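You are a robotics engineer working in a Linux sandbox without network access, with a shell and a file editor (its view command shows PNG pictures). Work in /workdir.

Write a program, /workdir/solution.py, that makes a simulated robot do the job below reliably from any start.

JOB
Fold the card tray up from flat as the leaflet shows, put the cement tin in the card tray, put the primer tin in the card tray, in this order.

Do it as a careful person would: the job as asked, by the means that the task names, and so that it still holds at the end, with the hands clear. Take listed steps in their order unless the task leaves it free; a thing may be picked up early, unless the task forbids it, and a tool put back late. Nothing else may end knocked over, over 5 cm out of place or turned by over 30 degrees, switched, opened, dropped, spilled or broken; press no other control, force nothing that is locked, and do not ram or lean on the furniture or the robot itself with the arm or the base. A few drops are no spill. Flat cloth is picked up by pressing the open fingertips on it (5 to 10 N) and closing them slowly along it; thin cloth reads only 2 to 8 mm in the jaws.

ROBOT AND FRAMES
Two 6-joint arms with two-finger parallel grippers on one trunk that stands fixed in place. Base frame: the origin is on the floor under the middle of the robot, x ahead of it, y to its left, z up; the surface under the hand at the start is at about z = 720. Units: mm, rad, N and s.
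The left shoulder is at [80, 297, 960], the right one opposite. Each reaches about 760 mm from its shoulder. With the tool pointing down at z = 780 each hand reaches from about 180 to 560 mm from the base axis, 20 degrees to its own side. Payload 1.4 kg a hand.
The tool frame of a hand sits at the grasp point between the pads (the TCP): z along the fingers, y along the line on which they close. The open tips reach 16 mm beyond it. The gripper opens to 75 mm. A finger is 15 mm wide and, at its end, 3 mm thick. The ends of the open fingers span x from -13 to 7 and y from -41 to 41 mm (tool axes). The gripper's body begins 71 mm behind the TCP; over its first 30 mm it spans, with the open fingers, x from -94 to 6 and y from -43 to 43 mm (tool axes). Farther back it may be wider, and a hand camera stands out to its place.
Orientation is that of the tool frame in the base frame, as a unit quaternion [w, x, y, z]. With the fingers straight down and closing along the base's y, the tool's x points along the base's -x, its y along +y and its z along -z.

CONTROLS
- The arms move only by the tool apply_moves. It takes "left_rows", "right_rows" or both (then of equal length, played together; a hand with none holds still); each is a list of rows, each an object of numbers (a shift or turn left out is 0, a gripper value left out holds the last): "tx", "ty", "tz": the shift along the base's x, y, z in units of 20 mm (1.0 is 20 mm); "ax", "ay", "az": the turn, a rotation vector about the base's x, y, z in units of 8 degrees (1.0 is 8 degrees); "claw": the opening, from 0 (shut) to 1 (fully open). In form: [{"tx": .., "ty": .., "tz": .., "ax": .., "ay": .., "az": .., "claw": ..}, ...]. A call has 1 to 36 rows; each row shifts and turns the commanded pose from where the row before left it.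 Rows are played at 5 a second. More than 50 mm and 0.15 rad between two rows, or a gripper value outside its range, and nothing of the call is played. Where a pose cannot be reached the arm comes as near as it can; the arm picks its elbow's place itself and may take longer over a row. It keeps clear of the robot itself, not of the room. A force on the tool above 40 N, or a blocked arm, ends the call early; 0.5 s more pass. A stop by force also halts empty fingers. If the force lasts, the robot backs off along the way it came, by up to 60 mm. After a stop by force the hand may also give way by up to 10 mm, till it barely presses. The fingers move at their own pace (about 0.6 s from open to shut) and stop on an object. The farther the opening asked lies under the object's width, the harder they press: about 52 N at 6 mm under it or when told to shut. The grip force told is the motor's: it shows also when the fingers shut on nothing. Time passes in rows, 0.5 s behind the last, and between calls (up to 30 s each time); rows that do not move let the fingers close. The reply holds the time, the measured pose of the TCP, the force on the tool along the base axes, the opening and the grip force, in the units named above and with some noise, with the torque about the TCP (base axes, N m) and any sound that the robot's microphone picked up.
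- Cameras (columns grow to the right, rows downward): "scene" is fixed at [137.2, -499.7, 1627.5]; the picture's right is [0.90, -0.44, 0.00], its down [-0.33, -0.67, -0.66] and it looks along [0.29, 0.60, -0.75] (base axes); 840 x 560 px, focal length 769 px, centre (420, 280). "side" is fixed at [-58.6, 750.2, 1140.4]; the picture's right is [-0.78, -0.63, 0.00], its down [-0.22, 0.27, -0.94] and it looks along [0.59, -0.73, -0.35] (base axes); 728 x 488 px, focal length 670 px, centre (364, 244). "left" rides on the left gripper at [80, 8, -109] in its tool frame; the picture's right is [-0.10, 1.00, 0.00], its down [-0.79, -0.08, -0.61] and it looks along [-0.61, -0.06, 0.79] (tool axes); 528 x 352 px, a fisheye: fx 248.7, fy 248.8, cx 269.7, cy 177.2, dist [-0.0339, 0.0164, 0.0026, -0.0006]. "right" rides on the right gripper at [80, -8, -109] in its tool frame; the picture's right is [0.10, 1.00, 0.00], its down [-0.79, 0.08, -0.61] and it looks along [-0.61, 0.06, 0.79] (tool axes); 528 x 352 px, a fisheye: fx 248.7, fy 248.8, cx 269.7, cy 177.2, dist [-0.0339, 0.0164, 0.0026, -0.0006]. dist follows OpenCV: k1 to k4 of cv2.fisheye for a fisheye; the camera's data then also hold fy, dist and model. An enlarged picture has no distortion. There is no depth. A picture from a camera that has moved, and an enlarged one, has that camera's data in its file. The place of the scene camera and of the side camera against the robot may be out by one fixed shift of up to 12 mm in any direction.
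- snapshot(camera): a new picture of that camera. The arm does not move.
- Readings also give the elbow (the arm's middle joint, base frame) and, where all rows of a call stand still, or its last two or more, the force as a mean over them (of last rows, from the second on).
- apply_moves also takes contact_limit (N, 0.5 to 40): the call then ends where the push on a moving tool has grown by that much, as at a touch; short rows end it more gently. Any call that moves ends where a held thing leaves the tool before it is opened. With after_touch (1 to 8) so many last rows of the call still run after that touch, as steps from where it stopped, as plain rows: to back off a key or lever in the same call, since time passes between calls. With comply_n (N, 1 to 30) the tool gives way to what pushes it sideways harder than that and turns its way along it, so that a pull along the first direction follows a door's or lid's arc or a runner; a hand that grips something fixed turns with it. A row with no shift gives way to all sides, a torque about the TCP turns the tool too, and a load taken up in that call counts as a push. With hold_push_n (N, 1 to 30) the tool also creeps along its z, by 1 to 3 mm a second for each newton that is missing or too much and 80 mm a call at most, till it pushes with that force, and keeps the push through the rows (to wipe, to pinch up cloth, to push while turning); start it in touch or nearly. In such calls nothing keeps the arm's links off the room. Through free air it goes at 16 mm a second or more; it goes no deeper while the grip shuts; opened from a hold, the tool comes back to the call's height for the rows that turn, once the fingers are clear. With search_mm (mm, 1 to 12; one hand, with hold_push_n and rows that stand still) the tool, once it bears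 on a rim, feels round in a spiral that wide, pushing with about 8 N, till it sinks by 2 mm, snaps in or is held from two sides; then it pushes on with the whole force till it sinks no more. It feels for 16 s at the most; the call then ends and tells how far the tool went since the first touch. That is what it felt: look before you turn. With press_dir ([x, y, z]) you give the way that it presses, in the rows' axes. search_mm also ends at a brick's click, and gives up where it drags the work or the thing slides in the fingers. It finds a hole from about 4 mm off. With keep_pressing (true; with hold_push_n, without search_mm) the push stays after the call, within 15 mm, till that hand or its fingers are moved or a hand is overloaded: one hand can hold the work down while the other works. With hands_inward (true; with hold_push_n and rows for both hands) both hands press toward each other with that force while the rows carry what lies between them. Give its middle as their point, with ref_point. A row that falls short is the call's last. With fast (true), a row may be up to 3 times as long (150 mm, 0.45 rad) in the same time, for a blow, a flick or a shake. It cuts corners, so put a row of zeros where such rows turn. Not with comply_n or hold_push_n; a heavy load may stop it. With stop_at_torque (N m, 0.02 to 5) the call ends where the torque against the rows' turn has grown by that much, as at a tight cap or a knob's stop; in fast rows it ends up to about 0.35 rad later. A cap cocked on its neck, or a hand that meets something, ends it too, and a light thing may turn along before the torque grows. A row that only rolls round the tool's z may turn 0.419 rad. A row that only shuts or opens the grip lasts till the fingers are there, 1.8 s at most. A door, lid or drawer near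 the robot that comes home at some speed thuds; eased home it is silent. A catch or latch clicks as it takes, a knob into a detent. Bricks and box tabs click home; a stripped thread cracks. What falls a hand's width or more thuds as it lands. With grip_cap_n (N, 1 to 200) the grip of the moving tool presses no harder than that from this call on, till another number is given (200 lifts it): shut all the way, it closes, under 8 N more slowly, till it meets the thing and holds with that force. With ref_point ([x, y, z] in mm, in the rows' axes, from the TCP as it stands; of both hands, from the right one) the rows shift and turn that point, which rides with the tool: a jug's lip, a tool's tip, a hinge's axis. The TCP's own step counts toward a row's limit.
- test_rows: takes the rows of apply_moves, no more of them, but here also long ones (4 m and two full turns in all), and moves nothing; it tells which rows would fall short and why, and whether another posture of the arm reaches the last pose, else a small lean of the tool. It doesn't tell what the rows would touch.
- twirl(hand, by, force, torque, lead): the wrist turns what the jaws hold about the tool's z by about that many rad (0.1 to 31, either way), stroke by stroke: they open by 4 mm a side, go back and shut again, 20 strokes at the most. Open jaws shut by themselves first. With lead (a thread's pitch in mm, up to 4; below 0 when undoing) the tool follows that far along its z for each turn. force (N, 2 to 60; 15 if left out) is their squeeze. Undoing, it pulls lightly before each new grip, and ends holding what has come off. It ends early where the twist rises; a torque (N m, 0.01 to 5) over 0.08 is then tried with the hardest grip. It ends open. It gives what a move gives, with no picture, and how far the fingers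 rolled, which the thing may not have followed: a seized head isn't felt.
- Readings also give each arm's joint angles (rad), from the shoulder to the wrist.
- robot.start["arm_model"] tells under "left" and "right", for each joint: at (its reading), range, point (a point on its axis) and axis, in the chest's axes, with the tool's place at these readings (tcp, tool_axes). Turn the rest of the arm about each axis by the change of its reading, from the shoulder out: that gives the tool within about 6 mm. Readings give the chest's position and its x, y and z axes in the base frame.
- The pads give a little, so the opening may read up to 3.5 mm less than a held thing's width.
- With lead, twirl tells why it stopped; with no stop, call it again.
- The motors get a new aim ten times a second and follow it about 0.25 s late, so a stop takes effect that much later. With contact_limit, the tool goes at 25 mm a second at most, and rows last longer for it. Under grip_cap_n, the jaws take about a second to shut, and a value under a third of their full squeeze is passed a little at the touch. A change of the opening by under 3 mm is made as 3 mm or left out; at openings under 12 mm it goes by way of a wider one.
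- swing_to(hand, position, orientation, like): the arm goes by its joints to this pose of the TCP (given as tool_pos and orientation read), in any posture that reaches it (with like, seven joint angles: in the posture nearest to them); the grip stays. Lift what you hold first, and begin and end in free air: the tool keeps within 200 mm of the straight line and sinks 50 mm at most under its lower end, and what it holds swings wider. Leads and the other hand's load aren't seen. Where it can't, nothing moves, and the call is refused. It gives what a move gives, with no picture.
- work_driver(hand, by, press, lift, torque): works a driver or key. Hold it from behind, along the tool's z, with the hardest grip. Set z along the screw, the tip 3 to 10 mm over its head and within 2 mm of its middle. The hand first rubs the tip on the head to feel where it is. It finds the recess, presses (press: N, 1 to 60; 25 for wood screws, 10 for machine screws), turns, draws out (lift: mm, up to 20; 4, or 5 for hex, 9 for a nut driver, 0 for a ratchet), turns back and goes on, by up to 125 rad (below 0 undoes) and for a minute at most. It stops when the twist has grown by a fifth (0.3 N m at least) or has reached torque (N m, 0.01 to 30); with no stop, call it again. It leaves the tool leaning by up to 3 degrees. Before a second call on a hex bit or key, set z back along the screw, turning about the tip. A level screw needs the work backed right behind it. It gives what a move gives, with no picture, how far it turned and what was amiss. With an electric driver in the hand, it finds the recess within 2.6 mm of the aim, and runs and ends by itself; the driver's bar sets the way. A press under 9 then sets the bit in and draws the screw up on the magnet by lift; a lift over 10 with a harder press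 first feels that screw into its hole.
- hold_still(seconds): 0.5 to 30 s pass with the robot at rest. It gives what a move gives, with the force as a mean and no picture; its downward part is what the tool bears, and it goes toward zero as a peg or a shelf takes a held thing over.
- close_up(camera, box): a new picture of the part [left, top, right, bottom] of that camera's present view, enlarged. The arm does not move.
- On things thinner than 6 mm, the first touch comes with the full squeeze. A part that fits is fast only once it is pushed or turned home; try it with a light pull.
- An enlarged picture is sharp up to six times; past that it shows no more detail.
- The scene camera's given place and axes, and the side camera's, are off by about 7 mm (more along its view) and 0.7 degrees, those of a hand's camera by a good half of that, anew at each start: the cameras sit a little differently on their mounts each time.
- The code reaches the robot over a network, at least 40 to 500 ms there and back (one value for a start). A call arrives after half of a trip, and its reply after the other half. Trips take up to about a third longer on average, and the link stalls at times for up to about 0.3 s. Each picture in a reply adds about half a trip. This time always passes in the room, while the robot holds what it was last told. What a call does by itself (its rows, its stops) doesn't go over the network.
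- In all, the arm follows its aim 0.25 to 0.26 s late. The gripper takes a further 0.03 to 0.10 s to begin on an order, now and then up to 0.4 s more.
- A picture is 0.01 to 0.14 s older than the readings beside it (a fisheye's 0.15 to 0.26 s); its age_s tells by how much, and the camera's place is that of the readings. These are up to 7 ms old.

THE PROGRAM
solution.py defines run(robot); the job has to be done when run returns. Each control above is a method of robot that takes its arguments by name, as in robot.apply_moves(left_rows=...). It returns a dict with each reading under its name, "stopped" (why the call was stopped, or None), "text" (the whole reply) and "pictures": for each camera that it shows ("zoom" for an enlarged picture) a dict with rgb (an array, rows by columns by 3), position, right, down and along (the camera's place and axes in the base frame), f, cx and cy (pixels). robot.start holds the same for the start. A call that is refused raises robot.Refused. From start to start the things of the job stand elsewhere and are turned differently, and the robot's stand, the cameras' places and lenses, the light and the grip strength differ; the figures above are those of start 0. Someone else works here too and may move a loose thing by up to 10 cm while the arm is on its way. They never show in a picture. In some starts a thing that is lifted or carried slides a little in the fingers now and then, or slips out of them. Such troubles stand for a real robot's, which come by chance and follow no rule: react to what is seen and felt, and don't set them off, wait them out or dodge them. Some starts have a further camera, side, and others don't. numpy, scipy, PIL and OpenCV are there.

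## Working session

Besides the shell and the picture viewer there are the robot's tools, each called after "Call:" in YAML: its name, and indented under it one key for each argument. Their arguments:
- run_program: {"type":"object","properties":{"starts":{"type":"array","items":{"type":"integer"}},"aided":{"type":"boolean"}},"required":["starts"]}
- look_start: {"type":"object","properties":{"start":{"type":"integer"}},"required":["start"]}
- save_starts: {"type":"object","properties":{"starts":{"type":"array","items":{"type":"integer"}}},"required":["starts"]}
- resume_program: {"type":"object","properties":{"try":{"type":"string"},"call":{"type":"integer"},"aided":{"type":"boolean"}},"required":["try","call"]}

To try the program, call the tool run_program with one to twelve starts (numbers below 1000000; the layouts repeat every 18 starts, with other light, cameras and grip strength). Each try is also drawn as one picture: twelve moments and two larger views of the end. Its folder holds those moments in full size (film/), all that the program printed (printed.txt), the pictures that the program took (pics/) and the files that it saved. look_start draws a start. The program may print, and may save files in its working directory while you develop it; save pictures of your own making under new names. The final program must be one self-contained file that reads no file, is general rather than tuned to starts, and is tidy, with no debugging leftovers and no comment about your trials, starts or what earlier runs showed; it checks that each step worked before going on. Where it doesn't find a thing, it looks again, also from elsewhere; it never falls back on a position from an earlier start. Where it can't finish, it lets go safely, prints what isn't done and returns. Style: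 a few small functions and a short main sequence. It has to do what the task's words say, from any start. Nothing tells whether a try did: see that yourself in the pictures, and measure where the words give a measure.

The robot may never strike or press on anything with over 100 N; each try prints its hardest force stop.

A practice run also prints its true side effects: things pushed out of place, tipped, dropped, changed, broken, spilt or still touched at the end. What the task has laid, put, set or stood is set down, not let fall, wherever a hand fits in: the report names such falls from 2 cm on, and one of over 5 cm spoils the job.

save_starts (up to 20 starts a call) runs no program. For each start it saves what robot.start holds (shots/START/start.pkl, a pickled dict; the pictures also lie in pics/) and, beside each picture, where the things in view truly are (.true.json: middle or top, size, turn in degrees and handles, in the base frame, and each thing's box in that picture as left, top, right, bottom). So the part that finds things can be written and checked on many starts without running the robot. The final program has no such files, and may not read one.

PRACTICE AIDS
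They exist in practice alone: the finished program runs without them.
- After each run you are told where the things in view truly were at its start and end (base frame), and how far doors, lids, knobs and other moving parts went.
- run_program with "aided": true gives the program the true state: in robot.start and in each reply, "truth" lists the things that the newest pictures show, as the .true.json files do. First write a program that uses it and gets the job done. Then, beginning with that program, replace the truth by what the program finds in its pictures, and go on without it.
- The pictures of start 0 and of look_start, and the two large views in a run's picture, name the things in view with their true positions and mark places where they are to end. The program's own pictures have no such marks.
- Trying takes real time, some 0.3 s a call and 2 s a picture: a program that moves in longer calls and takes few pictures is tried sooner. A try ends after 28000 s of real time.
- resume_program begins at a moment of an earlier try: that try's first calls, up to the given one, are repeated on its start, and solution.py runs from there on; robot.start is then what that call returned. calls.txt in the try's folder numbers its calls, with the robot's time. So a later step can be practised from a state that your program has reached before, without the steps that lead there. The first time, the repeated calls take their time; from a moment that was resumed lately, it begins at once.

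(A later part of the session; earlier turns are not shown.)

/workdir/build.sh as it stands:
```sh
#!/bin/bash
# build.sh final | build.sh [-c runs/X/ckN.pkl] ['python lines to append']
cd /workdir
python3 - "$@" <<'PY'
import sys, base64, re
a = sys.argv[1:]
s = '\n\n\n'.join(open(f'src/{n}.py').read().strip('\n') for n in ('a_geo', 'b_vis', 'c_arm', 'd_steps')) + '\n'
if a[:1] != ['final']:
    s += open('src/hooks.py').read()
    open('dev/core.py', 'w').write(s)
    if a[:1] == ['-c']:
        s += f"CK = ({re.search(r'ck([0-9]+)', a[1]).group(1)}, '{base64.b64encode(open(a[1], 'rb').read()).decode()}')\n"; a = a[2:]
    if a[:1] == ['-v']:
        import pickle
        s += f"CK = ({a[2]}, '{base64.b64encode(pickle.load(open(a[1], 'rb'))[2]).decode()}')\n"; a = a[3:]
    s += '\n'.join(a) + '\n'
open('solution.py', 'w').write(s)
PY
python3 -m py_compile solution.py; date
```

Call:
run_program:
  starts: [117]

```text
start 117: the program ran to its end; ended at 115 s after 79 calls; force stops 0; side effects: none; picture: runs/075_start117/film.png
truly, at the start (base frame, mm): card tray middle [387.0, 292.0, 721.0], turned 64.0 degrees; cement tin middle [475.0, -95.0, 764.0], turned 95.0 degrees; card tray inside top [384.0, 293.0, 723.0], turned 64.0 degrees; primer tin middle [375.0, -104.0, 764.0], turned 95.0 degrees; blue t-shirt middle [463.0, -406.0, 765.0], its own corners (two of the hem, then the upper outer ends) [[563.0, -450.0, 722.0], [530.0, -431.0, 721.0], [560.0, -366.0, 750.0], [560.0, -381.0, 724.0]], the middle of its top edge [405.0, -384.0, 798.0], 12% lying open; card tray left back ear middle [266.0, 209.0, 721.0], turned to 0.0 degrees (shut 90.0, open 0.0); card tray back wall middle [319.0, 324.0, 721.0], turned to -0.0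 degrees (shut 90.0, open 0.0); card tray left outer wall middle [330.0, 172.0, 721.0], turned to 0.0 degrees (shut 90.0, open 0.0); card tray left wall top middle [318.0, 148.0, 721.0], turned to -0.0 degrees (shut 90.0, open 0.0); card tray left inner wall middle [307.0, 124.0, 721.0], turned to -0.0 degrees (shut 90.0, open 0.0); card tray left front ear middle [400.0, 145.0, 721.0], turned to 0.0 degrees (shut 90.0, open 0.0); card tray front wall middle [456.0, 259.0, 721.0], turned to -0.0 degrees (shut 90.0, open 0.0); card tray right back ear middle [375.0, 438.0, 721.0], turned to 0.0 degrees (shut 90.0, open 0.0); card tray right outer wall middle [445.0, 411.0, 721.0], turned to 0.0 degrees (shut 90.0, open 0.0); card tray right front ear middle [509.0, 374.0, 721.0], turned to 0.0 degrees (shut 90.0, open 0.0); card tray right wall top middle [456.0, 436.0, 721.0], turned to -0.0 degrees (shut 90.0, open 0.0)
truly, at the end (base frame, mm): card tray middle [295.0, 480.0, 722.0], turned -90.0 degrees; cement tin middle [475.0, -95.0, 764.0], turned 95.0 degrees; card tray inside top [299.0, 480.0, 723.0], turned -90.0 degrees; primer tin middle [375.0, -104.0, 764.0], turned 95.0 degrees; card tray back wall middle [353.0, 480.0, 745.0], turned to 74.6 degrees (shut 90.0, open 0.0); card tray right back ear middle [353.0, 353.0, 743.0], turned to -1.4 degrees (shut 90.0, open 0.0); card tray right outer wall middle [295.0, 348.0, 722.0], turned to 0.8 degrees (shut 90.0, open 0.0); card tray front wall middle [219.0, 480.0, 722.0], turned to 1.4 degrees (shut 90.0, open 0.0); card tray right front ear middle [221.0, 353.0, 723.0], turned to 1.4 degrees (shut 90.0, open 0.0); card tray right wall top middle [295.0, 321.0, 722.0], turned to 0.0 degrees (shut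 90.0, open 0.0); card tray right inner wall middle [295.0, 294.0, 723.0], turned to -0.0 degrees (shut 90.0, open 0.0); card tray left back ear middle [353.0, 607.0, 743.0], turned to -1.1 degrees (shut 90.0, open 0.0); card tray left outer wall middle [295.0, 613.0, 722.0], turned to -0.1 degrees (shut 90.0, open 0.0); card tray left front ear middle [221.0, 607.0, 722.0], turned to 0.0 degrees (shut 90.0, open 0.0); card tray left wall top middle [295.0, 640.0, 722.0], turned to 0.1 degrees (shut 90.0, open 0.0); blue t-shirt middle [463.0, -406.0, 765.0], its own corners (two of the hem, then the upper outer ends) [[563.0, -450.0, 722.0], [530.0, -431.0, 721.0], [560.0, -366.0, 750.0], [560.0, -381.0, 724.0]], the middle of its top edge [405.0, -384.0, 798.0], 12% lying open
truly, parts that move: card tray left back ear turns from 90 (shut) to 0 (open) degrees: 0 at the start, -4.2 to 0 on the way, -1.1 at the end; card tray back wall turns from 90 (shut) to 0 (open) degrees: -0 at the start, -0 to 139.6 on the way, 74.6 at the end; card tray left outer wall turns from 90 (shut) to 0 (open) degrees: 0 at the start, -1.4 to 0 on the way, -0.1 at the end; card tray left wall top turns from 90 (shut) to 0 (open) degrees: -0 at the start, -0 to 0.1 on the way, 0.1 at the end; card tray left inner wall turns from 90 (shut) to 0 (open) degrees: -0 at the start, -0 to -0 on the way, -0 at the end; card tray left front ear turns from 90 (shut) to 0 (open) degrees: 0 at the start, 0 to 0 on the way, 0 at the end; card tray front wall turns from 90 (shut) to 0 (open) degrees: -0 at the start, -0 to 4.4 on the way, 1.4 at the end; card tray right back ear turns from 90 (shut) to 0 (open) degrees: 0 at the start, -6.7 to 0.1 on the way, -1.4 at the end
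```

```bash
cd /workdir && ./build.sh && ./build.sh final && cp solution.py final_v2.py && tail -5 solution.py
```

```text
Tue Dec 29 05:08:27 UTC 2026
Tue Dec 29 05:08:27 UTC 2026
        if not attempt(w, step):
            print('Not done:', ', '.join(step.__name__.replace('_', ' ') for step in STEPS[index:]))
            return
    stand_clear(w)
    print('The tray is folded, and both tins stand in it.')
```

Call:
run_program:
  starts: [300,301,302,303,304,305,306,307,308,309,310,311]

```text
start 300: the program ran to its end; ended at 659 s after 383 calls; force stops 0; side effects: none; picture: runs/076_start300/film.png
truly, at the start (base frame, mm): card tray middle [483.0, 283.0, 721.0], turned -82.0 degrees; cement tin middle [483.0, -102.0, 764.0], turned -25.0 degrees; card tray inside top [487.0, 284.0, 723.0], turned -82.0 degrees; primer tin middle [526.0, -12.0, 764.0], turned -25.0 degrees; blue t-shirt middle [513.0, -356.0, 765.0], its own corners (two of the hem, then the upper outer ends) [[613.0, -400.0, 722.0], [580.0, -381.0, 721.0], [610.0, -316.0, 750.0], [610.0, -331.0, 724.0]], the middle of its top edge [455.0, -334.0, 798.0], 12% lying open; card tray front wall middle [408.0, 272.0, 721.0], turned to -0.0 degrees (shut 90.0, open 0.0); card tray left front ear middle [391.0, 398.0, 721.0], turned to 0.0 degrees (shut 90.0, open 0.0); card tray right front ear middle [428.0, 147.0, 721.0], turned to 0.0 degrees (shut 90.0, open 0.0); card tray left outer wall middle [464.0, 414.0, 721.0], turned to 0.0 degrees (shut 90.0, open 0.0); card tray left wall top middle [460.0, 441.0, 721.0], turned to -0.0 degrees (shut 90.0, open 0.0); card tray left inner wall middle [456.0, 468.0, 721.0], turned to -0.0 degrees (shut 90.0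, open 0.0); card tray right outer wall middle [502.0, 152.0, 721.0], turned to 0.0 degrees (shut 90.0, open 0.0); card tray back wall middle [558.0, 294.0, 721.0], turned to -0.0 degrees (shut 90.0, open 0.0); card tray left back ear middle [538.0, 420.0, 721.0], turned to 0.0 degrees (shut 90.0, open 0.0); card tray right wall top middle [506.0, 125.0, 721.0], turned to -0.0 degrees (shut 90.0, open 0.0); card tray right inner wall middle [510.0, 99.0, 721.0], turned to -0.0 degrees (shut 90.0, open 0.0)
truly, at the end (base frame, mm): card tray middle [376.0, 188.0, 721.0], turned -80.0 degrees; cement tin middle [371.0, 209.0, 758.0], turned 8.0 degrees; card tray inside top [380.0, 189.0, 723.0], turned -80.0 degrees; primer tin middle [386.0, 136.0, 758.0], turned -4.0 degrees; card tray left wall top middle [358.0, 292.0, 769.0], turned to 92.2 degrees (shut 90.0, open 0.0); card tray left outer wall middle [357.0, 295.0, 746.0], turned to 89.4 degrees (shut 90.0, open 0.0); card tray left inner wall middle [358.0, 288.0, 746.0], turned to 86.9 degrees (shut 90.0, open 0.0); card tray left front ear middle [328.0, 287.0, 744.0], turned to 89.4 degrees (shut 90.0, open 0.0); card tray left back ear middle [387.0, 297.0, 744.0], turned to 89.4 degrees (shut 90.0, open 0.0); card tray right wall top middle [395.0, 85.0, 769.0], turned to 90.6 degrees (shut 90.0, open 0.0); tin board middle [504.0, -57.0, 724.0], turned -25.0 degrees; card tray right front ear middle [366.0, 80.0, 744.0], turned to 89.4 degrees (shut 90.0, open 0.0); card tray right outer wall middle [396.0, 82.0, 746.0], turned to 89.4 degrees (shut 90.0, open 0.0); card tray right inner wall middle [394.0, 89.0, 746.0], turned to 88.6 degrees (shut 90.0, open 0.0); card tray right back ear middle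 [424.0, 90.0, 744.0], turned to 89.4 degrees (shut 90.0, open 0.0); blue t-shirt middle [513.0, -356.0, 765.0], its own corners (two of the hem, then the upper outer ends) [[613.0, -400.0, 722.0], [580.0, -381.0, 721.0], [610.0, -316.0, 750.0], [610.0, -331.0, 724.0]], the middle of its top edge [455.0, -334.0, 798.0], 12% lying open
truly, parts that move: card tray front wall turns from 90 (shut) to 0 (open) degrees: -0 at the start, -0 to 139.2 on the way, 89.3 at the end; card tray left front ear turns from 90 (shut) to 0 (open) degrees: 0 at the start, -6.3 to 154.7 on the way, 89.4 at the end; card tray right front ear turns from 90 (shut) to 0 (open) degrees: 0 at the start, -3.9 to 154.7 on the way, 89.4 at the end; card tray left outer wall turns from 90 (shut) to 0 (open) degrees: 0 at the start, -0.1 to 90.6 on the way, 89.4 at the end; card tray left wall top turns from 90 (shut) to 0 (open) degrees: -0 at the start, -0 to 99.6 on the way, 92.2 at the end; card tray left inner wall turns from 90 (shut) to 0 (open) degrees: -0 at the start, -0 to 111.1 on the way, 86.9 at the end; card tray right outer wall turns from 90 (shut) to 0 (open) degrees: 0 at the start, -1.6 to 90.7 on the way, 89.4 at the end; card tray back wall turns from 90 (shut) to 0 (open) degrees: -0 at the start, -0 to 125.2 on the way, 89.3 at the end
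The tray is folded, and both tins stand in it.

start 301: the program ran to its end; ended at 652 s after 343 calls; force stops 0; side effects: none; picture: runs/076_start301/film.png
truly, at the start (base frame, mm): card tray middle [442.0, 273.0, 721.0], turned -95.0 degrees; cement tin middle [483.0, -54.0, 764.0], turned -116.0 degrees; card tray inside top [446.0, 273.0, 723.0], turned -95.0 degrees; primer tin middle [573.0, -97.0, 764.0], turned -116.0 degrees; blue t-shirt middle [463.0, -406.0, 765.0], its own corners (two of the hem, then the upper outer ends) [[563.0, -450.0, 722.0], [530.0, -431.0, 721.0], [560.0, -366.0, 750.0], [560.0, -381.0, 724.0]], the middle of its top edge [405.0, -384.0, 798.0], 12% lying open; card tray front wall middle [367.0, 279.0, 721.0], turned to -0.0 degrees (shut 90.0, open 0.0); card tray right front ear middle [358.0, 152.0, 721.0], turned to 0.0 degrees (shut 90.0, open 0.0); card tray right outer wall middle [432.0, 141.0, 721.0], turned to 0.0 degrees (shut 90.0, open 0.0); card tray right wall top middle [429.0, 114.0, 721.0], turned to -0.0 degrees (shut 90.0, open 0.0); card tray right inner wall middle [427.0, 87.0, 721.0], turned to -0.0 degrees (shut 90.0, open 0.0); card tray left front ear middle [378.0, 406.0, 721.0], turned to 0.0 degrees (shut 90.0, open 0.0); card tray back wall middle [517.0, 267.0, 721.0], turned to -0.0 degrees (shut 90.0, open 0.0); card tray right back ear middle [506.0, 141.0, 721.0], turned to 0.0 degrees (shut 90.0, open 0.0); card tray left outer wall middle [452.0, 405.0, 721.0], turned to 0.0 degrees (shut 90.0, open 0.0); card tray left wall top middle [455.0, 433.0, 721.0], turned to -0.0 degrees (shut 90.0, open 0.0); leaflet middle [650.0, 240.0, 853.0], turned -90.0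 degrees
truly, at the end (base frame, mm): card tray middle [352.0, 194.0, 721.0], turned -80.0 degrees; cement tin middle [348.0, 224.0, 758.0], turned -85.0 degrees; card tray inside top [355.0, 195.0, 723.0], turned -80.0 degrees; primer tin middle [359.0, 139.0, 758.0], turned -81.0 degrees; card tray left wall top middle [334.0, 298.0, 769.0], turned to 92.2 degrees (shut 90.0, open 0.0); card tray left outer wall middle [334.0, 301.0, 746.0], turned to 89.4 degrees (shut 90.0, open 0.0); card tray left inner wall middle [335.0, 294.0, 746.0], turned to 87.0 degrees (shut 90.0, open 0.0); card tray right wall top middle [369.0, 90.0, 769.0], turned to 92.5 degrees (shut 90.0, open 0.0); tin board middle [528.0, -75.0, 724.0], turned -116.0 degrees; card tray right front ear middle [340.0, 86.0, 744.0], turned to 89.4 degrees (shut 90.0, open 0.0); card tray right outer wall middle [369.0, 87.0, 746.0], turned to 89.4 degrees (shut 90.0, open 0.0); card tray right inner wall middle [368.0, 94.0, 746.0], turned to 86.7 degrees (shut 90.0, open 0.0); card tray right back ear middle [398.0, 95.0, 744.0], turned to 89.4 degrees (shut 90.0, open 0.0); card tray back wall middle [403.0, 203.0, 746.0], turned to 89.4 degrees (shut 90.0, open 0.0); blue t-shirt middle [463.0, -406.0, 765.0], its own corners (two of the hem, then the upper outer ends) [[563.0, -450.0, 722.0], [530.0, -431.0, 721.0], [560.0, -366.0, 750.0], [560.0, -381.0, 724.0]], the middle of its top edge [405.0, -384.0, 798.0], 12% lying open; card tray front wall middle [301.0, 186.0, 746.0], turned to 89.5 degrees (shut 90.0, open 0.0)
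truly, parts that move: card tray front wall turns from 90 (shut) to 0 (open) degrees: -0 at the start, -0 to 139.6 on the way, 89.5 at the end; card tray right front ear turns from 90 (shut) to 0 (open) degrees: 0 at the start, -4.2 to 151.3 on the way, 89.4 at the end; card tray right outer wall turns from 90 (shut) to 0 (open) degrees: 0 at the start, -2.1 to 90.7 on the way, 89.4 at the end; card tray right wall top turns from 90 (shut) to 0 (open) degrees: -0 at the start, -0 to 99.6 on the way, 92.5 at the end; card tray right inner wall turns from 90 (shut) to 0 (open) degrees: -0 at the start, -0 to 98.5 on the way, 86.7 at the end; card tray left front ear turns from 90 (shut) to 0 (open) degrees: 0 at the start, -6.9 to 154.1 on the way, 89.4 at the end; card tray back wall turns from 90 (shut) to 0 (open) degrees: -0 at the start, -0 to 126.5 on the way, 89.4 at the end; card tray right back ear turns from 90 (shut) to 0 (open) degrees: 0 at the start, -0.3 to 154.1 on the way, 89.4 at the end
The tray is folded, and both tins stand in it.

start 302: the program ran to its end; ended at 694 s after 374 calls; force stops 0; side effects: none; picture: runs/076_start302/film.png
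truly, at the start (base frame, mm): card tray middle [377.0, 121.0, 721.0], turned -110.0 degrees; cement tin middle [530.0, -112.0, 764.0], turned 99.0 degrees; card tray inside top [380.0, 120.0, 723.0], turned -110.0 degrees; primer tin middle [432.0, -128.0, 764.0], turned 99.0 degrees; card tray front wall middle [306.0, 147.0, 721.0], turned to -0.0 degrees (shut 90.0, open 0.0); card tray left front ear middle [351.0, 266.0, 721.0], turned to 0.0 degrees (shut 90.0, open 0.0); card tray left outer wall middle [422.0, 246.0, 721.0], turned to 0.0 degrees (shut 90.0, open 0.0); card tray left wall top middle [432.0, 271.0, 721.0], turned to -0.0 degrees (shut 90.0, open 0.0); card tray left inner wall middle [441.0, 296.0, 721.0], turned to -0.0 degrees (shut 90.0, open 0.0); card tray back wall middle [448.0, 95.0, 721.0], turned to -0.0 degrees (shut 90.0, open 0.0); card tray left back ear middle [490.0, 215.0, 721.0], turned to 0.0 degrees (shut 90.0, open 0.0); card tray right front ear middle [263.0, 27.0, 721.0], turned to 0.0 degrees (shut 90.0, open 0.0); card tray right outer wall middle [331.0, -3.0, 721.0], turned to 0.0 degrees (shut 90.0, open 0.0); blue t-shirt middle [463.0, -456.0, 765.0], its own corners (two of the hem, then the upper outer ends) [[563.0, -500.0, 722.0], [530.0, -481.0, 721.0], [560.0, -416.0, 750.0], [560.0, -431.0, 724.0]], the middle of its top edge [405.0, -434.0, 798.0], 12% lying open; card tray right wall top middle [322.0, -29.0, 721.0], turned to -0.0 degrees (shut 90.0, open 0.0); card tray right back ear middle [403.0, -23.0, 721.0], turned to 0.0 degrees (shut 90.0, open 0.0)
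truly, at the end (base frame, mm): card tray middle [351.0, 191.0, 721.0], turned -79.0 degrees; cement tin middle [345.0, 218.0, 758.0], turned 120.0 degrees; card tray inside top [354.0, 192.0, 723.0], turned -79.0 degrees; primer tin middle [363.0, 139.0, 758.0], turned 130.0 degrees; card tray left wall top middle [331.0, 295.0, 769.0], turned to 92.6 degrees (shut 90.0, open 0.0); card tray left outer wall middle [331.0, 298.0, 746.0], turned to 89.4 degrees (shut 90.0, open 0.0); card tray left inner wall middle [332.0, 291.0, 746.0], turned to 86.5 degrees (shut 90.0, open 0.0); tin board middle [481.0, -120.0, 724.0], turned 99.0 degrees; card tray right wall top middle [370.0, 88.0, 769.0], turned to 91.0 degrees (shut 90.0, open 0.0); card tray right front ear middle [341.0, 83.0, 744.0], turned to 89.4 degrees (shut 90.0, open 0.0); card tray right outer wall middle [370.0, 85.0, 746.0], turned to 89.4 degrees (shut 90.0, open 0.0); card tray right inner wall middle [369.0, 92.0, 746.0], turned to 88.2 degrees (shut 90.0, open 0.0); card tray right back ear middle [399.0, 93.0, 744.0], turned to 89.4 degrees (shut 90.0, open 0.0); card tray back wall middle [401.0, 201.0, 746.0], turned to 89.4 degrees (shut 90.0, open 0.0); card tray front wall middle [300.0, 182.0, 746.0], turned to 89.3 degrees (shut 90.0, open 0.0); blue t-shirt middle [463.0, -456.0, 765.0], its own corners (two of the hem, then the upper outer ends) [[563.0, -500.0, 722.0], [530.0, -481.0, 721.0], [560.0, -416.0, 750.0], [560.0, -431.0, 724.0]], the middle of its top edge [405.0, -434.0, 798.0], 12% lying open
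truly, parts that move: card tray front wall turns from 90 (shut) to 0 (open) degrees: -0 at the start, -0 to 139.6 on the way, 89.3 at the end; card tray left front ear turns from 90 (shut) to 0 (open) degrees: 0 at the start, -7.1 to 153.4 on the way, 89.4 at the end; card tray left outer wall turns from 90 (shut) to 0 (open) degrees: 0 at the start, 0 to 90.6 on the way, 89.4 at the end; card tray left wall top turns from 90 (shut) to 0 (open) degrees: -0 at the start, -0 to 99.7 on the way, 92.6 at the end; card tray left inner wall turns from 90 (shut) to 0 (open) degrees: -0 at the start, -0 to 99.9 on the way, 86.5 at the end; card tray back wall turns from 90 (shut) to 0 (open) degrees: -0 at the start, -0 to 126.3 on the way, 89.4 at the end; card tray left back ear turns from 90 (shut) to 0 (open) degrees: 0 at the start, -0.9 to 152.5 on the way, 89.4 at the end; card tray right front ear turns from 90 (shut) to 0 (open) degrees: 0 at the start, -4.3 to 154.1 on the way, 89.4 at the end
The tray is folded, and both tins stand in it.

start 303: the program ran to its end; ended at 671 s after 379 calls; force stops 0; side effects: none; picture: runs/076_start303/film.png
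truly, at the start (base frame, mm): card tray middle [382.0, 384.0, 721.0], turned 106.0 degrees; cement tin middle [346.0, -28.0, 764.0], turned -100.0 degrees; card tray inside top [378.0, 383.0, 723.0], turned 106.0 degrees; primer tin middle [445.0, -45.0, 764.0], turned -100.0 degrees; blue t-shirt middle [463.0, -356.0, 765.0], its own corners (two of the hem, then the upper outer ends) [[563.0, -400.0, 722.0], [530.0, -381.0, 721.0], [560.0, -316.0, 750.0], [560.0, -331.0, 724.0]], the middle of its top edge [405.0, -334.0, 798.0], 12% lying open; card tray right back ear middle [276.0, 486.0, 721.0], turned to 0.0 degrees (shut 90.0, open 0.0); card tray right inner wall middle [332.0, 563.0, 721.0], turned to -0.0 degrees (shut 90.0, open 0.0); card tray right wall top middle [339.0, 538.0, 721.0], turned to -0.0 degrees (shut 90.0, open 0.0); card tray right outer wall middle [346.0, 511.0, 721.0], turned to 0.0 degrees (shut 90.0, open 0.0); card tray back wall middle [309.0, 363.0, 721.0], turned to -0.0 degrees (shut 90.0, open 0.0); card tray right front ear middle [419.0, 526.0, 721.0], turned to 0.0 degrees (shut 90.0, open 0.0); tin board middle [395.0, -36.0, 724.0], turned -100.0 degrees; card tray front wall middle [455.0, 404.0, 721.0], turned to -0.0 degrees (shut 90.0, open 0.0)
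truly, at the end (base frame, mm): card tray middle [358.0, 192.0, 721.0], turned 101.0 degrees; cement tin middle [352.0, 220.0, 758.0], turned -82.0 degrees; card tray inside top [354.0, 192.0, 723.0], turned 101.0 degrees; primer tin middle [370.0, 139.0, 758.0], turned -78.0 degrees; card tray right wall top middle [338.0, 296.0, 769.0], turned to 92.0 degrees (shut 90.0, open 0.0); card tray right outer wall middle [338.0, 299.0, 746.0], turned to 89.4 degrees (shut 90.0, open 0.0); tin board middle [395.0, -36.0, 724.0], turned -100.0 degrees; card tray right front ear middle [367.0, 301.0, 744.0], turned to 89.4 degrees (shut 90.0, open 0.0); card tray right inner wall middle [339.0, 292.0, 746.0], turned to 87.1 degrees (shut 90.0, open 0.0); card tray left wall top middle [377.0, 89.0, 769.0], turned to 90.6 degrees (shut 90.0, open 0.0); card tray left back ear middle [348.0, 83.0, 744.0], turned to 89.4 degrees (shut 90.0, open 0.0); card tray left outer wall middle [378.0, 86.0, 746.0], turned to 89.4 degrees (shut 90.0, open 0.0); blue t-shirt middle [463.0, -356.0, 765.0], its own corners (two of the hem, then the upper outer ends) [[563.0, -400.0, 722.0], [530.0, -381.0, 721.0], [560.0, -316.0, 750.0], [560.0, -331.0, 724.0]], the middle of its top edge [405.0, -334.0, 798.0], 12% lying open; card tray left inner wall middle [377.0, 93.0, 746.0], turned to 88.5 degrees (shut 90.0, open 0.0); card tray left front ear middle [406.0, 94.0, 744.0], turned to 89.4 degrees (shut 90.0, open 0.0); card tray front wall middle [409.0, 202.0, 746.0], turned to 89.3 degrees (shut 90.0, open 0.0)
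truly, parts that move: card tray right back ear turns from 90 (shut) to 0 (open) degrees: 0 at the start, -6.7 to 154.5 on the way, 89.4 at the end; card tray right inner wall turns from 90 (shut) to 0 (open) degrees: -0 at the start, -0 to 111.7 on the way, 87.1 at the end; card tray right wall top turns from 90 (shut) to 0 (open) degrees: -0 at the start, -0 to 99.7 on the way, 92 at the end; card tray right outer wall turns from 90 (shut) to 0 (open) degrees: 0 at the start, -0.1 to 90.6 on the way, 89.4 at the end; card tray back wall turns from 90 (shut) to 0 (open) degrees: -0 at the start, -0 to 139.1 on the way, 89.3 at the end; card tray right front ear turns from 90 (shut) to 0 (open) degrees: 0 at the start, 0 to 153.2 on the way, 89.4 at the end; card tray front wall turns from 90 (shut) to 0 (open) degrees: -0 at the start, -0 to 125.4 on the way, 89.3 at the end; card tray left back ear turns from 90 (shut) to 0 (open) degrees: 0 at the start, -3.7 to 154.1 on the way, 89.4 at the end
The tray is folded, and both tins stand in it.

start 304: the program ran to its end; ended at 699 s after 375 calls; force stops 0; side effects: none; picture: runs/076_start304/film.png
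truly, at the start (base frame, mm): card tray middle [488.0, 136.0, 721.0], turned -65.0 degrees; cement tin middle [533.0, -253.0, 764.0], turned 69.0 degrees; card tray inside top [491.0, 138.0, 723.0], turned -65.0 degrees; primer tin middle [440.0, -217.0, 764.0], turned 69.0 degrees; card tray left front ear middle [367.0, 221.0, 721.0], turned to 0.0 degrees (shut 90.0, open 0.0); card tray front wall middle [419.0, 105.0, 721.0], turned to -0.0 degrees (shut 90.0, open 0.0); card tray left outer wall middle [432.0, 257.0, 721.0], turned to 0.0 degrees (shut 90.0, open 0.0); card tray left wall top middle [421.0, 282.0, 721.0], turned to -0.0 degrees (shut 90.0, open 0.0); card tray left inner wall middle [410.0, 306.0, 721.0], turned to -0.0 degrees (shut 90.0, open 0.0); card tray left back ear middle [502.0, 283.0, 721.0], turned to 0.0 degrees (shut 90.0, open 0.0); blue t-shirt middle [563.0, -506.0, 765.0], its own corners (two of the hem, then the upper outer ends) [[663.0, -550.0, 722.0], [630.0, -531.0, 721.0], [660.0, -466.0, 750.0], [660.0, -481.0, 724.0]], the middle of its top edge [505.0, -484.0, 798.0], 12% lying open; card tray back wall middle [556.0, 168.0, 721.0], turned to -0.0 degrees (shut 90.0, open 0.0); card tray right front ear middle [473.0, -10.0, 721.0], turned to 0.0 degrees (shut 90.0, open 0.0); card tray right outer wall middle [543.0, 16.0, 721.0], turned to 0.0 degrees (shut 90.0, open 0.0); card tray right wall top middle [555.0, -9.0, 721.0], turned to -0.0 degrees (shut 90.0, open 0.0); card tray right back ear middle [608.0, 52.0, 721.0], turned to 0.0 degrees (shut 90.0, open 0.0)
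truly, at the end (base frame, mm): card tray middle [423.0, 199.0, 721.0], turned -81.0 degrees; cement tin middle [420.0, 229.0, 758.0], turned 119.0 degrees; card tray inside top [427.0, 200.0, 723.0], turned -81.0 degrees; primer tin middle [428.0, 140.0, 758.0], turned 108.0 degrees; card tray left wall top middle [406.0, 303.0, 769.0], turned to 91.9 degrees (shut 90.0, open 0.0); card tray left outer wall middle [406.0, 306.0, 746.0], turned to 89.4 degrees (shut 90.0, open 0.0); card tray left inner wall middle [407.0, 299.0, 746.0], turned to 87.2 degrees (shut 90.0, open 0.0); tin board middle [487.0, -235.0, 724.0], turned 69.0 degrees; card tray right wall top middle [440.0, 95.0, 769.0], turned to 90.7 degrees (shut 90.0, open 0.0); card tray right outer wall middle [441.0, 92.0, 746.0], turned to 89.4 degrees (shut 90.0, open 0.0); card tray right inner wall middle [440.0, 99.0, 746.0], turned to 88.5 degrees (shut 90.0, open 0.0); card tray right back ear middle [470.0, 100.0, 744.0], turned to 89.4 degrees (shut 90.0, open 0.0); card tray front wall middle [372.0, 191.0, 746.0], turned to 89.7 degrees (shut 90.0, open 0.0); card tray back wall middle [474.0, 208.0, 746.0], turned to 89.4 degrees (shut 90.0, open 0.0)
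truly, parts that move: card tray left front ear turns from 90 (shut) to 0 (open) degrees: 0 at the start, -5.7 to 154.4 on the way, 89.4 at the end; card tray front wall turns from 90 (shut) to 0 (open) degrees: -0 at the start, -0 to 139.1 on the way, 89.7 at the end; card tray left outer wall turns from 90 (shut) to 0 (open) degrees: 0 at the start, 0 to 90.6 on the way, 89.4 at the end; card tray left wall top turns from 90 (shut) to 0 (open) degrees: -0 at the start, -0.1 to 99.7 on the way, 91.9 at the end; card tray left inner wall turns from 90 (shut) to 0 (open) degrees: -0 at the start, -0 to 99 on the way, 87.2 at the end; card tray left back ear turns from 90 (shut) to 0 (open) degrees: 0 at the start, 0 to 154.7 on the way, 89.4 at the end; card tray back wall turns from 90 (shut) to 0 (open) degrees: -0 at the start, -0 to 126.6 on the way, 89.4 at the end; card tray right front ear turns from 90 (shut) to 0 (open) degrees: 0 at the start, -3.5 to 153.8 on the way, 89.4 at the end
The tray is folded, and both tins stand in it.

start 305: the program ran to its end; ended at 686 s after 379 calls; force stops 0; side effects: none; picture: runs/076_start305/film.png
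truly, at the start (base frame, mm): card tray middle [421.0, 262.0, 721.0], turned -91.0 degrees; cement tin middle [475.0, -132.0, 764.0], turned 69.0 degrees; card tray inside top [425.0, 262.0, 723.0], turned -91.0 degrees; primer tin middle [382.0, -96.0, 764.0], turned 69.0 degrees; card tray front wall middle [345.0, 263.0, 721.0], turned to -0.0 degrees (shut 90.0, open 0.0); card tray right front ear middle [345.0, 136.0, 721.0], turned to 0.0 degrees (shut 90.0, open 0.0); blue t-shirt middle [464.0, -406.0, 765.0], its own corners (two of the hem, then the upper outer ends) [[563.0, -450.0, 722.0], [530.0, -431.0, 721.0], [560.0, -366.0, 750.0], [561.0, -381.0, 724.0]], the middle of its top edge [405.0, -384.0, 798.0], 12% lying open; card tray right outer wall middle [419.0, 129.0, 721.0], turned to 0.0 degrees (shut 90.0, open 0.0); card tray right wall top middle [418.0, 102.0, 721.0], turned to -0.0 degrees (shut 90.0, open 0.0); card tray left front ear middle [349.0, 390.0, 721.0], turned to 0.0 degrees (shut 90.0, open 0.0); card tray right inner wall middle [418.0, 75.0, 721.0], turned to -0.0 degrees (shut 90.0, open 0.0); card tray back wall middle [497.0, 261.0, 721.0], turned to -0.0 degrees (shut 90.0, open 0.0); card tray right back ear middle [493.0, 134.0, 721.0], turned to 0.0 degrees (shut 90.0, open 0.0); card tray left outer wall middle [423.0, 394.0, 721.0], turned to 0.0 degrees (shut 90.0, open 0.0); card tray left wall top middle [424.0, 422.0, 721.0], turned to -0.0 degrees (shut 90.0, open 0.0); leaflet middle [629.0, 233.0, 853.0], turned -93.0 degrees
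truly, at the end (base frame, mm): card tray middle [351.0, 187.0, 721.0], turned -80.0 degrees; cement tin middle [344.0, 206.0, 758.0], turned 106.0 degrees; card tray inside top [355.0, 187.0, 723.0], turned -80.0 degrees; primer tin middle [359.0, 135.0, 758.0], turned 90.0 degrees; card tray left wall top middle [332.0, 290.0, 769.0], turned to 92.0 degrees (shut 90.0, open 0.0); tin board middle [429.0, -114.0, 724.0], turned 69.0 degrees; card tray left outer wall middle [332.0, 293.0, 746.0], turned to 89.4 degrees (shut 90.0, open 0.0); card tray left back ear middle [361.0, 295.0, 744.0], turned to 89.4 degrees (shut 90.0, open 0.0); card tray left inner wall middle [333.0, 286.0, 746.0], turned to 87.2 degrees (shut 90.0, open 0.0); card tray left front ear middle [303.0, 285.0, 744.0], turned to 89.4 degrees (shut 90.0, open 0.0); card tray right wall top middle [369.0, 83.0, 769.0], turned to 90.8 degrees (shut 90.0, open 0.0); card tray right front ear middle [340.0, 78.0, 744.0], turned to 89.4 degrees (shut 90.0, open 0.0); card tray right outer wall middle [370.0, 80.0, 746.0], turned to 89.4 degrees (shut 90.0, open 0.0); card tray right inner wall middle [369.0, 87.0, 746.0], turned to 88.3 degrees (shut 90.0, open 0.0); card tray right back ear middle [399.0, 88.0, 744.0], turned to 89.4 degrees (shut 90.0, open 0.0); blue t-shirt middle [464.0, -406.0, 765.0], its own corners (two of the hem, then the upper outer ends) [[563.0, -450.0, 722.0], [530.0, -431.0, 721.0], [560.0, -366.0, 750.0], [561.0, -381.0, 724.0]], the middle of its top edge [405.0, -384.0, 798.0], 12% lying open
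truly, parts that move: card tray front wall turns from 90 (shut) to 0 (open) degrees: -0 at the start, -0 to 139.2 on the way, 89.6 at the end; card tray right front ear turns from 90 (shut) to 0 (open) degrees: 0 at the start, -3.6 to 152.7 on the way, 89.4 at the end; card tray right outer wall turns from 90 (shut) to 0 (open) degrees: 0 at the start, -1.5 to 90.7 on the way, 89.4 at the end; card tray right wall top turns from 90 (shut) to 0 (open) degrees: -0 at the start, -0 to 99.5 on the way, 90.8 at the end; card tray left front ear turns from 90 (shut) to 0 (open) degrees: 0 at the start, -5.9 to 154.1 on the way, 89.4 at the end; card tray right inner wall turns from 90 (shut) to 0 (open) degrees: -0 at the start, -0 to 111.2 on the way, 88.3 at the end; card tray back wall turns from 90 (shut) to 0 (open) degrees: -0 at the start, -0 to 125.2 on the way, 89.5 at the end; card tray right back ear turns from 90 (shut) to 0 (open) degrees: 0 at the start, -0.4 to 153.1 on the way, 89.4 at the end
The tray is folded, and both tins stand in it.

start 306: the program ran to its end; ended at 763 s after 414 calls; force stops 0; side effects: none; picture: runs/076_start306/film.png
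truly, at the start (base frame, mm): card tray middle [538.0, 238.0, 721.0], turned -98.0 degrees; cement tin middle [449.0, -167.0, 764.0], turned 1.0 degrees; card tray inside top [542.0, 238.0, 723.0], turned -98.0 degrees; primer tin middle [446.0, -67.0, 764.0], turned 1.0 degrees; card tray front wall middle [463.0, 249.0, 721.0], turned to -0.0 degrees (shut 90.0, open 0.0); blue t-shirt middle [563.0, -406.0, 765.0], its own corners (two of the hem, then the upper outer ends) [[663.0, -450.0, 722.0], [630.0, -431.0, 721.0], [660.0, -366.0, 750.0], [660.0, -381.0, 724.0]], the middle of its top edge [505.0, -384.0, 798.0], 12% lying open; card tray right front ear middle [447.0, 123.0, 721.0], turned to 0.0 degrees (shut 90.0, open 0.0); card tray left front ear middle [483.0, 375.0, 721.0], turned to 0.0 degrees (shut 90.0, open 0.0); card tray right outer wall middle [519.0, 107.0, 721.0], turned to 0.0 degrees (shut 90.0, open 0.0); card tray right wall top middle [515.0, 80.0, 721.0], turned to -0.0 degrees (shut 90.0, open 0.0); card tray right inner wall middle [511.0, 54.0, 721.0], turned to -0.0 degrees (shut 90.0, open 0.0); card tray left outer wall middle [557.0, 370.0, 721.0], turned to 0.0 degrees (shut 90.0, open 0.0); tin board middle [447.0, -117.0, 724.0], turned 1.0 degrees; card tray left wall top middle [561.0, 397.0, 721.0], turned to -0.0 degrees (shut 90.0, open 0.0); card tray back wall middle [613.0, 228.0, 721.0], turned to -0.0 degrees (shut 90.0, open 0.0); card tray left inner wall middle [565.0, 423.0, 721.0], turned to -0.0 degrees (shut 90.0, open 0.0)
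truly, at the end (base frame, mm): card tray middle [417.0, 188.0, 721.0], turned -79.0 degrees; cement tin middle [414.0, 216.0, 758.0], turned 39.0 degrees; card tray inside top [420.0, 188.0, 723.0], turned -79.0 degrees; primer tin middle [424.0, 133.0, 758.0], turned 23.0 degrees; card tray left wall top middle [396.0, 291.0, 769.0], turned to 92.1 degrees (shut 90.0, open 0.0); tin board middle [447.0, -117.0, 724.0], turned 1.0 degrees; card tray left outer wall middle [395.0, 294.0, 746.0], turned to 89.4 degrees (shut 90.0, open 0.0); card tray left front ear middle [367.0, 285.0, 744.0], turned to 89.4 degrees (shut 90.0, open 0.0); card tray left inner wall middle [397.0, 287.0, 746.0], turned to 87.1 degrees (shut 90.0, open 0.0); card tray left back ear middle [425.0, 297.0, 744.0], turned to 89.4 degrees (shut 90.0, open 0.0); card tray right wall top middle [437.0, 84.0, 769.0], turned to 91.1 degrees (shut 90.0, open 0.0); card tray right front ear middle [408.0, 79.0, 744.0], turned to 89.4 degrees (shut 90.0, open 0.0); card tray right outer wall middle [438.0, 81.0, 746.0], turned to 89.4 degrees (shut 90.0, open 0.0); card tray right inner wall middle [436.0, 88.0, 746.0], turned to 88.1 degrees (shut 90.0, open 0.0); card tray right back ear middle [466.0, 90.0, 744.0], turned to 89.4 degrees (shut 90.0, open 0.0); card tray front wall middle [366.0, 178.0, 746.0], turned to 89.5 degrees (shut 90.0, open 0.0)
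truly, parts that move: card tray front wall turns from 90 (shut) to 0 (open) degrees: -0 at the start, -0 to 139.2 on the way, 89.5 at the end; card tray right front ear turns from 90 (shut) to 0 (open) degrees: 0 at the start, -4 to 153.7 on the way, 89.4 at the end; card tray left front ear turns from 90 (shut) to 0 (open) degrees: 0 at the start, -7.1 to 154.9 on the way, 89.4 at the end; card tray right outer wall turns from 90 (shut) to 0 (open) degrees: 0 at the start, -2.1 to 90.7 on the way, 89.4 at the end; card tray right wall top turns from 90 (shut) to 0 (open) degrees: -0 at the start, -0 to 99.5 on the way, 91.1 at the end; card tray right inner wall turns from 90 (shut) to 0 (open) degrees: -0 at the start, -0 to 111.9 on the way, 88.1 at the end; card tray left outer wall turns from 90 (shut) to 0 (open) degrees: 0 at the start, -0.2 to 90.6 on the way, 89.4 at the end; card tray left wall top turns from 90 (shut) to 0 (open) degrees: -0 at the start, -0 to 99.6 on the way, 92.1 at the end
The tray is folded, and both tins stand in it.

start 307: the program ran to its end; ended at 700 s after 358 calls; force stops 0; side effects: none; picture: runs/076_start307/film.png
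truly, at the start (base frame, mm): card tray middle [427.0, 320.0, 721.0], turned -101.0 degrees; cement tin middle [460.0, -123.0, 764.0], turned 63.0 degrees; card tray inside top [431.0, 319.0, 723.0], turned -101.0 degrees; primer tin middle [371.0, -77.0, 764.0], turned 63.0 degrees; blue t-shirt middle [513.0, -406.0, 765.0], its own corners (two of the hem, then the upper outer ends) [[613.0, -450.0, 722.0], [580.0, -431.0, 721.0], [610.0, -366.0, 750.0], [610.0, -381.0, 724.0]], the middle of its top edge [455.0, -384.0, 798.0], 12% lying open; card tray right front ear middle [330.0, 210.0, 721.0], turned to 0.0 degrees (shut 90.0, open 0.0); card tray front wall middle [353.0, 335.0, 721.0], turned to -0.0 degrees (shut 90.0, open 0.0); card tray right outer wall middle [402.0, 190.0, 721.0], turned to 0.0 degrees (shut 90.0, open 0.0); card tray right wall top middle [396.0, 163.0, 721.0], turned to -0.0 degrees (shut 90.0, open 0.0); card tray right inner wall middle [391.0, 137.0, 721.0], turned to -0.0 degrees (shut 90.0, open 0.0); card tray right back ear middle [475.0, 181.0, 721.0], turned to 0.0 degrees (shut 90.0, open 0.0); card tray back wall middle [501.0, 306.0, 721.0], turned to -0.0 degrees (shut 90.0, open 0.0); card tray left front ear middle [379.0, 459.0, 721.0], turned to 0.0 degrees (shut 90.0, open 0.0); tin board middle [415.0, -100.0, 724.0], turned 63.0 degrees; card tray left outer wall middle [453.0, 450.0, 721.0], turned to 0.0 degrees (shut 90.0, open 0.0); card tray left wall top middle [458.0, 477.0, 721.0], turned to -0.0 degrees (shut 90.0, open 0.0)
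truly, at the end (base frame, mm): card tray middle [376.0, 193.0, 721.0], turned -80.0 degrees; cement tin middle [371.0, 219.0, 758.0], turned 98.0 degrees; card tray inside top [380.0, 194.0, 723.0], turned -80.0 degrees; primer tin middle [383.0, 139.0, 758.0], turned 80.0 degrees; tin board middle [415.0, -100.0, 724.0], turned 63.0 degrees; card tray left wall top middle [357.0, 297.0, 769.0], turned to 91.8 degrees (shut 90.0, open 0.0); card tray left outer wall middle [356.0, 300.0, 746.0], turned to 89.4 degrees (shut 90.0, open 0.0); card tray left inner wall middle [358.0, 293.0, 746.0], turned to 87.3 degrees (shut 90.0, open 0.0); card tray left back ear middle [386.0, 302.0, 744.0], turned to 89.4 degrees (shut 90.0, open 0.0); card tray right wall top middle [395.0, 90.0, 769.0], turned to 90.9 degrees (shut 90.0, open 0.0); card tray right front ear middle [366.0, 84.0, 744.0], turned to 89.4 degrees (shut 90.0, open 0.0); card tray right outer wall middle [395.0, 86.0, 746.0], turned to 89.4 degrees (shut 90.0, open 0.0); card tray right inner wall middle [394.0, 93.0, 746.0], turned to 88.2 degrees (shut 90.0, open 0.0); card tray right back ear middle [424.0, 95.0, 744.0], turned to 89.4 degrees (shut 90.0, open 0.0); card tray back wall middle [427.0, 202.0, 746.0], turned to 89.5 degrees (shut 90.0, open 0.0); card tray front wall middle [325.0, 184.0, 746.0], turned to 89.3 degrees (shut 90.0, open 0.0)
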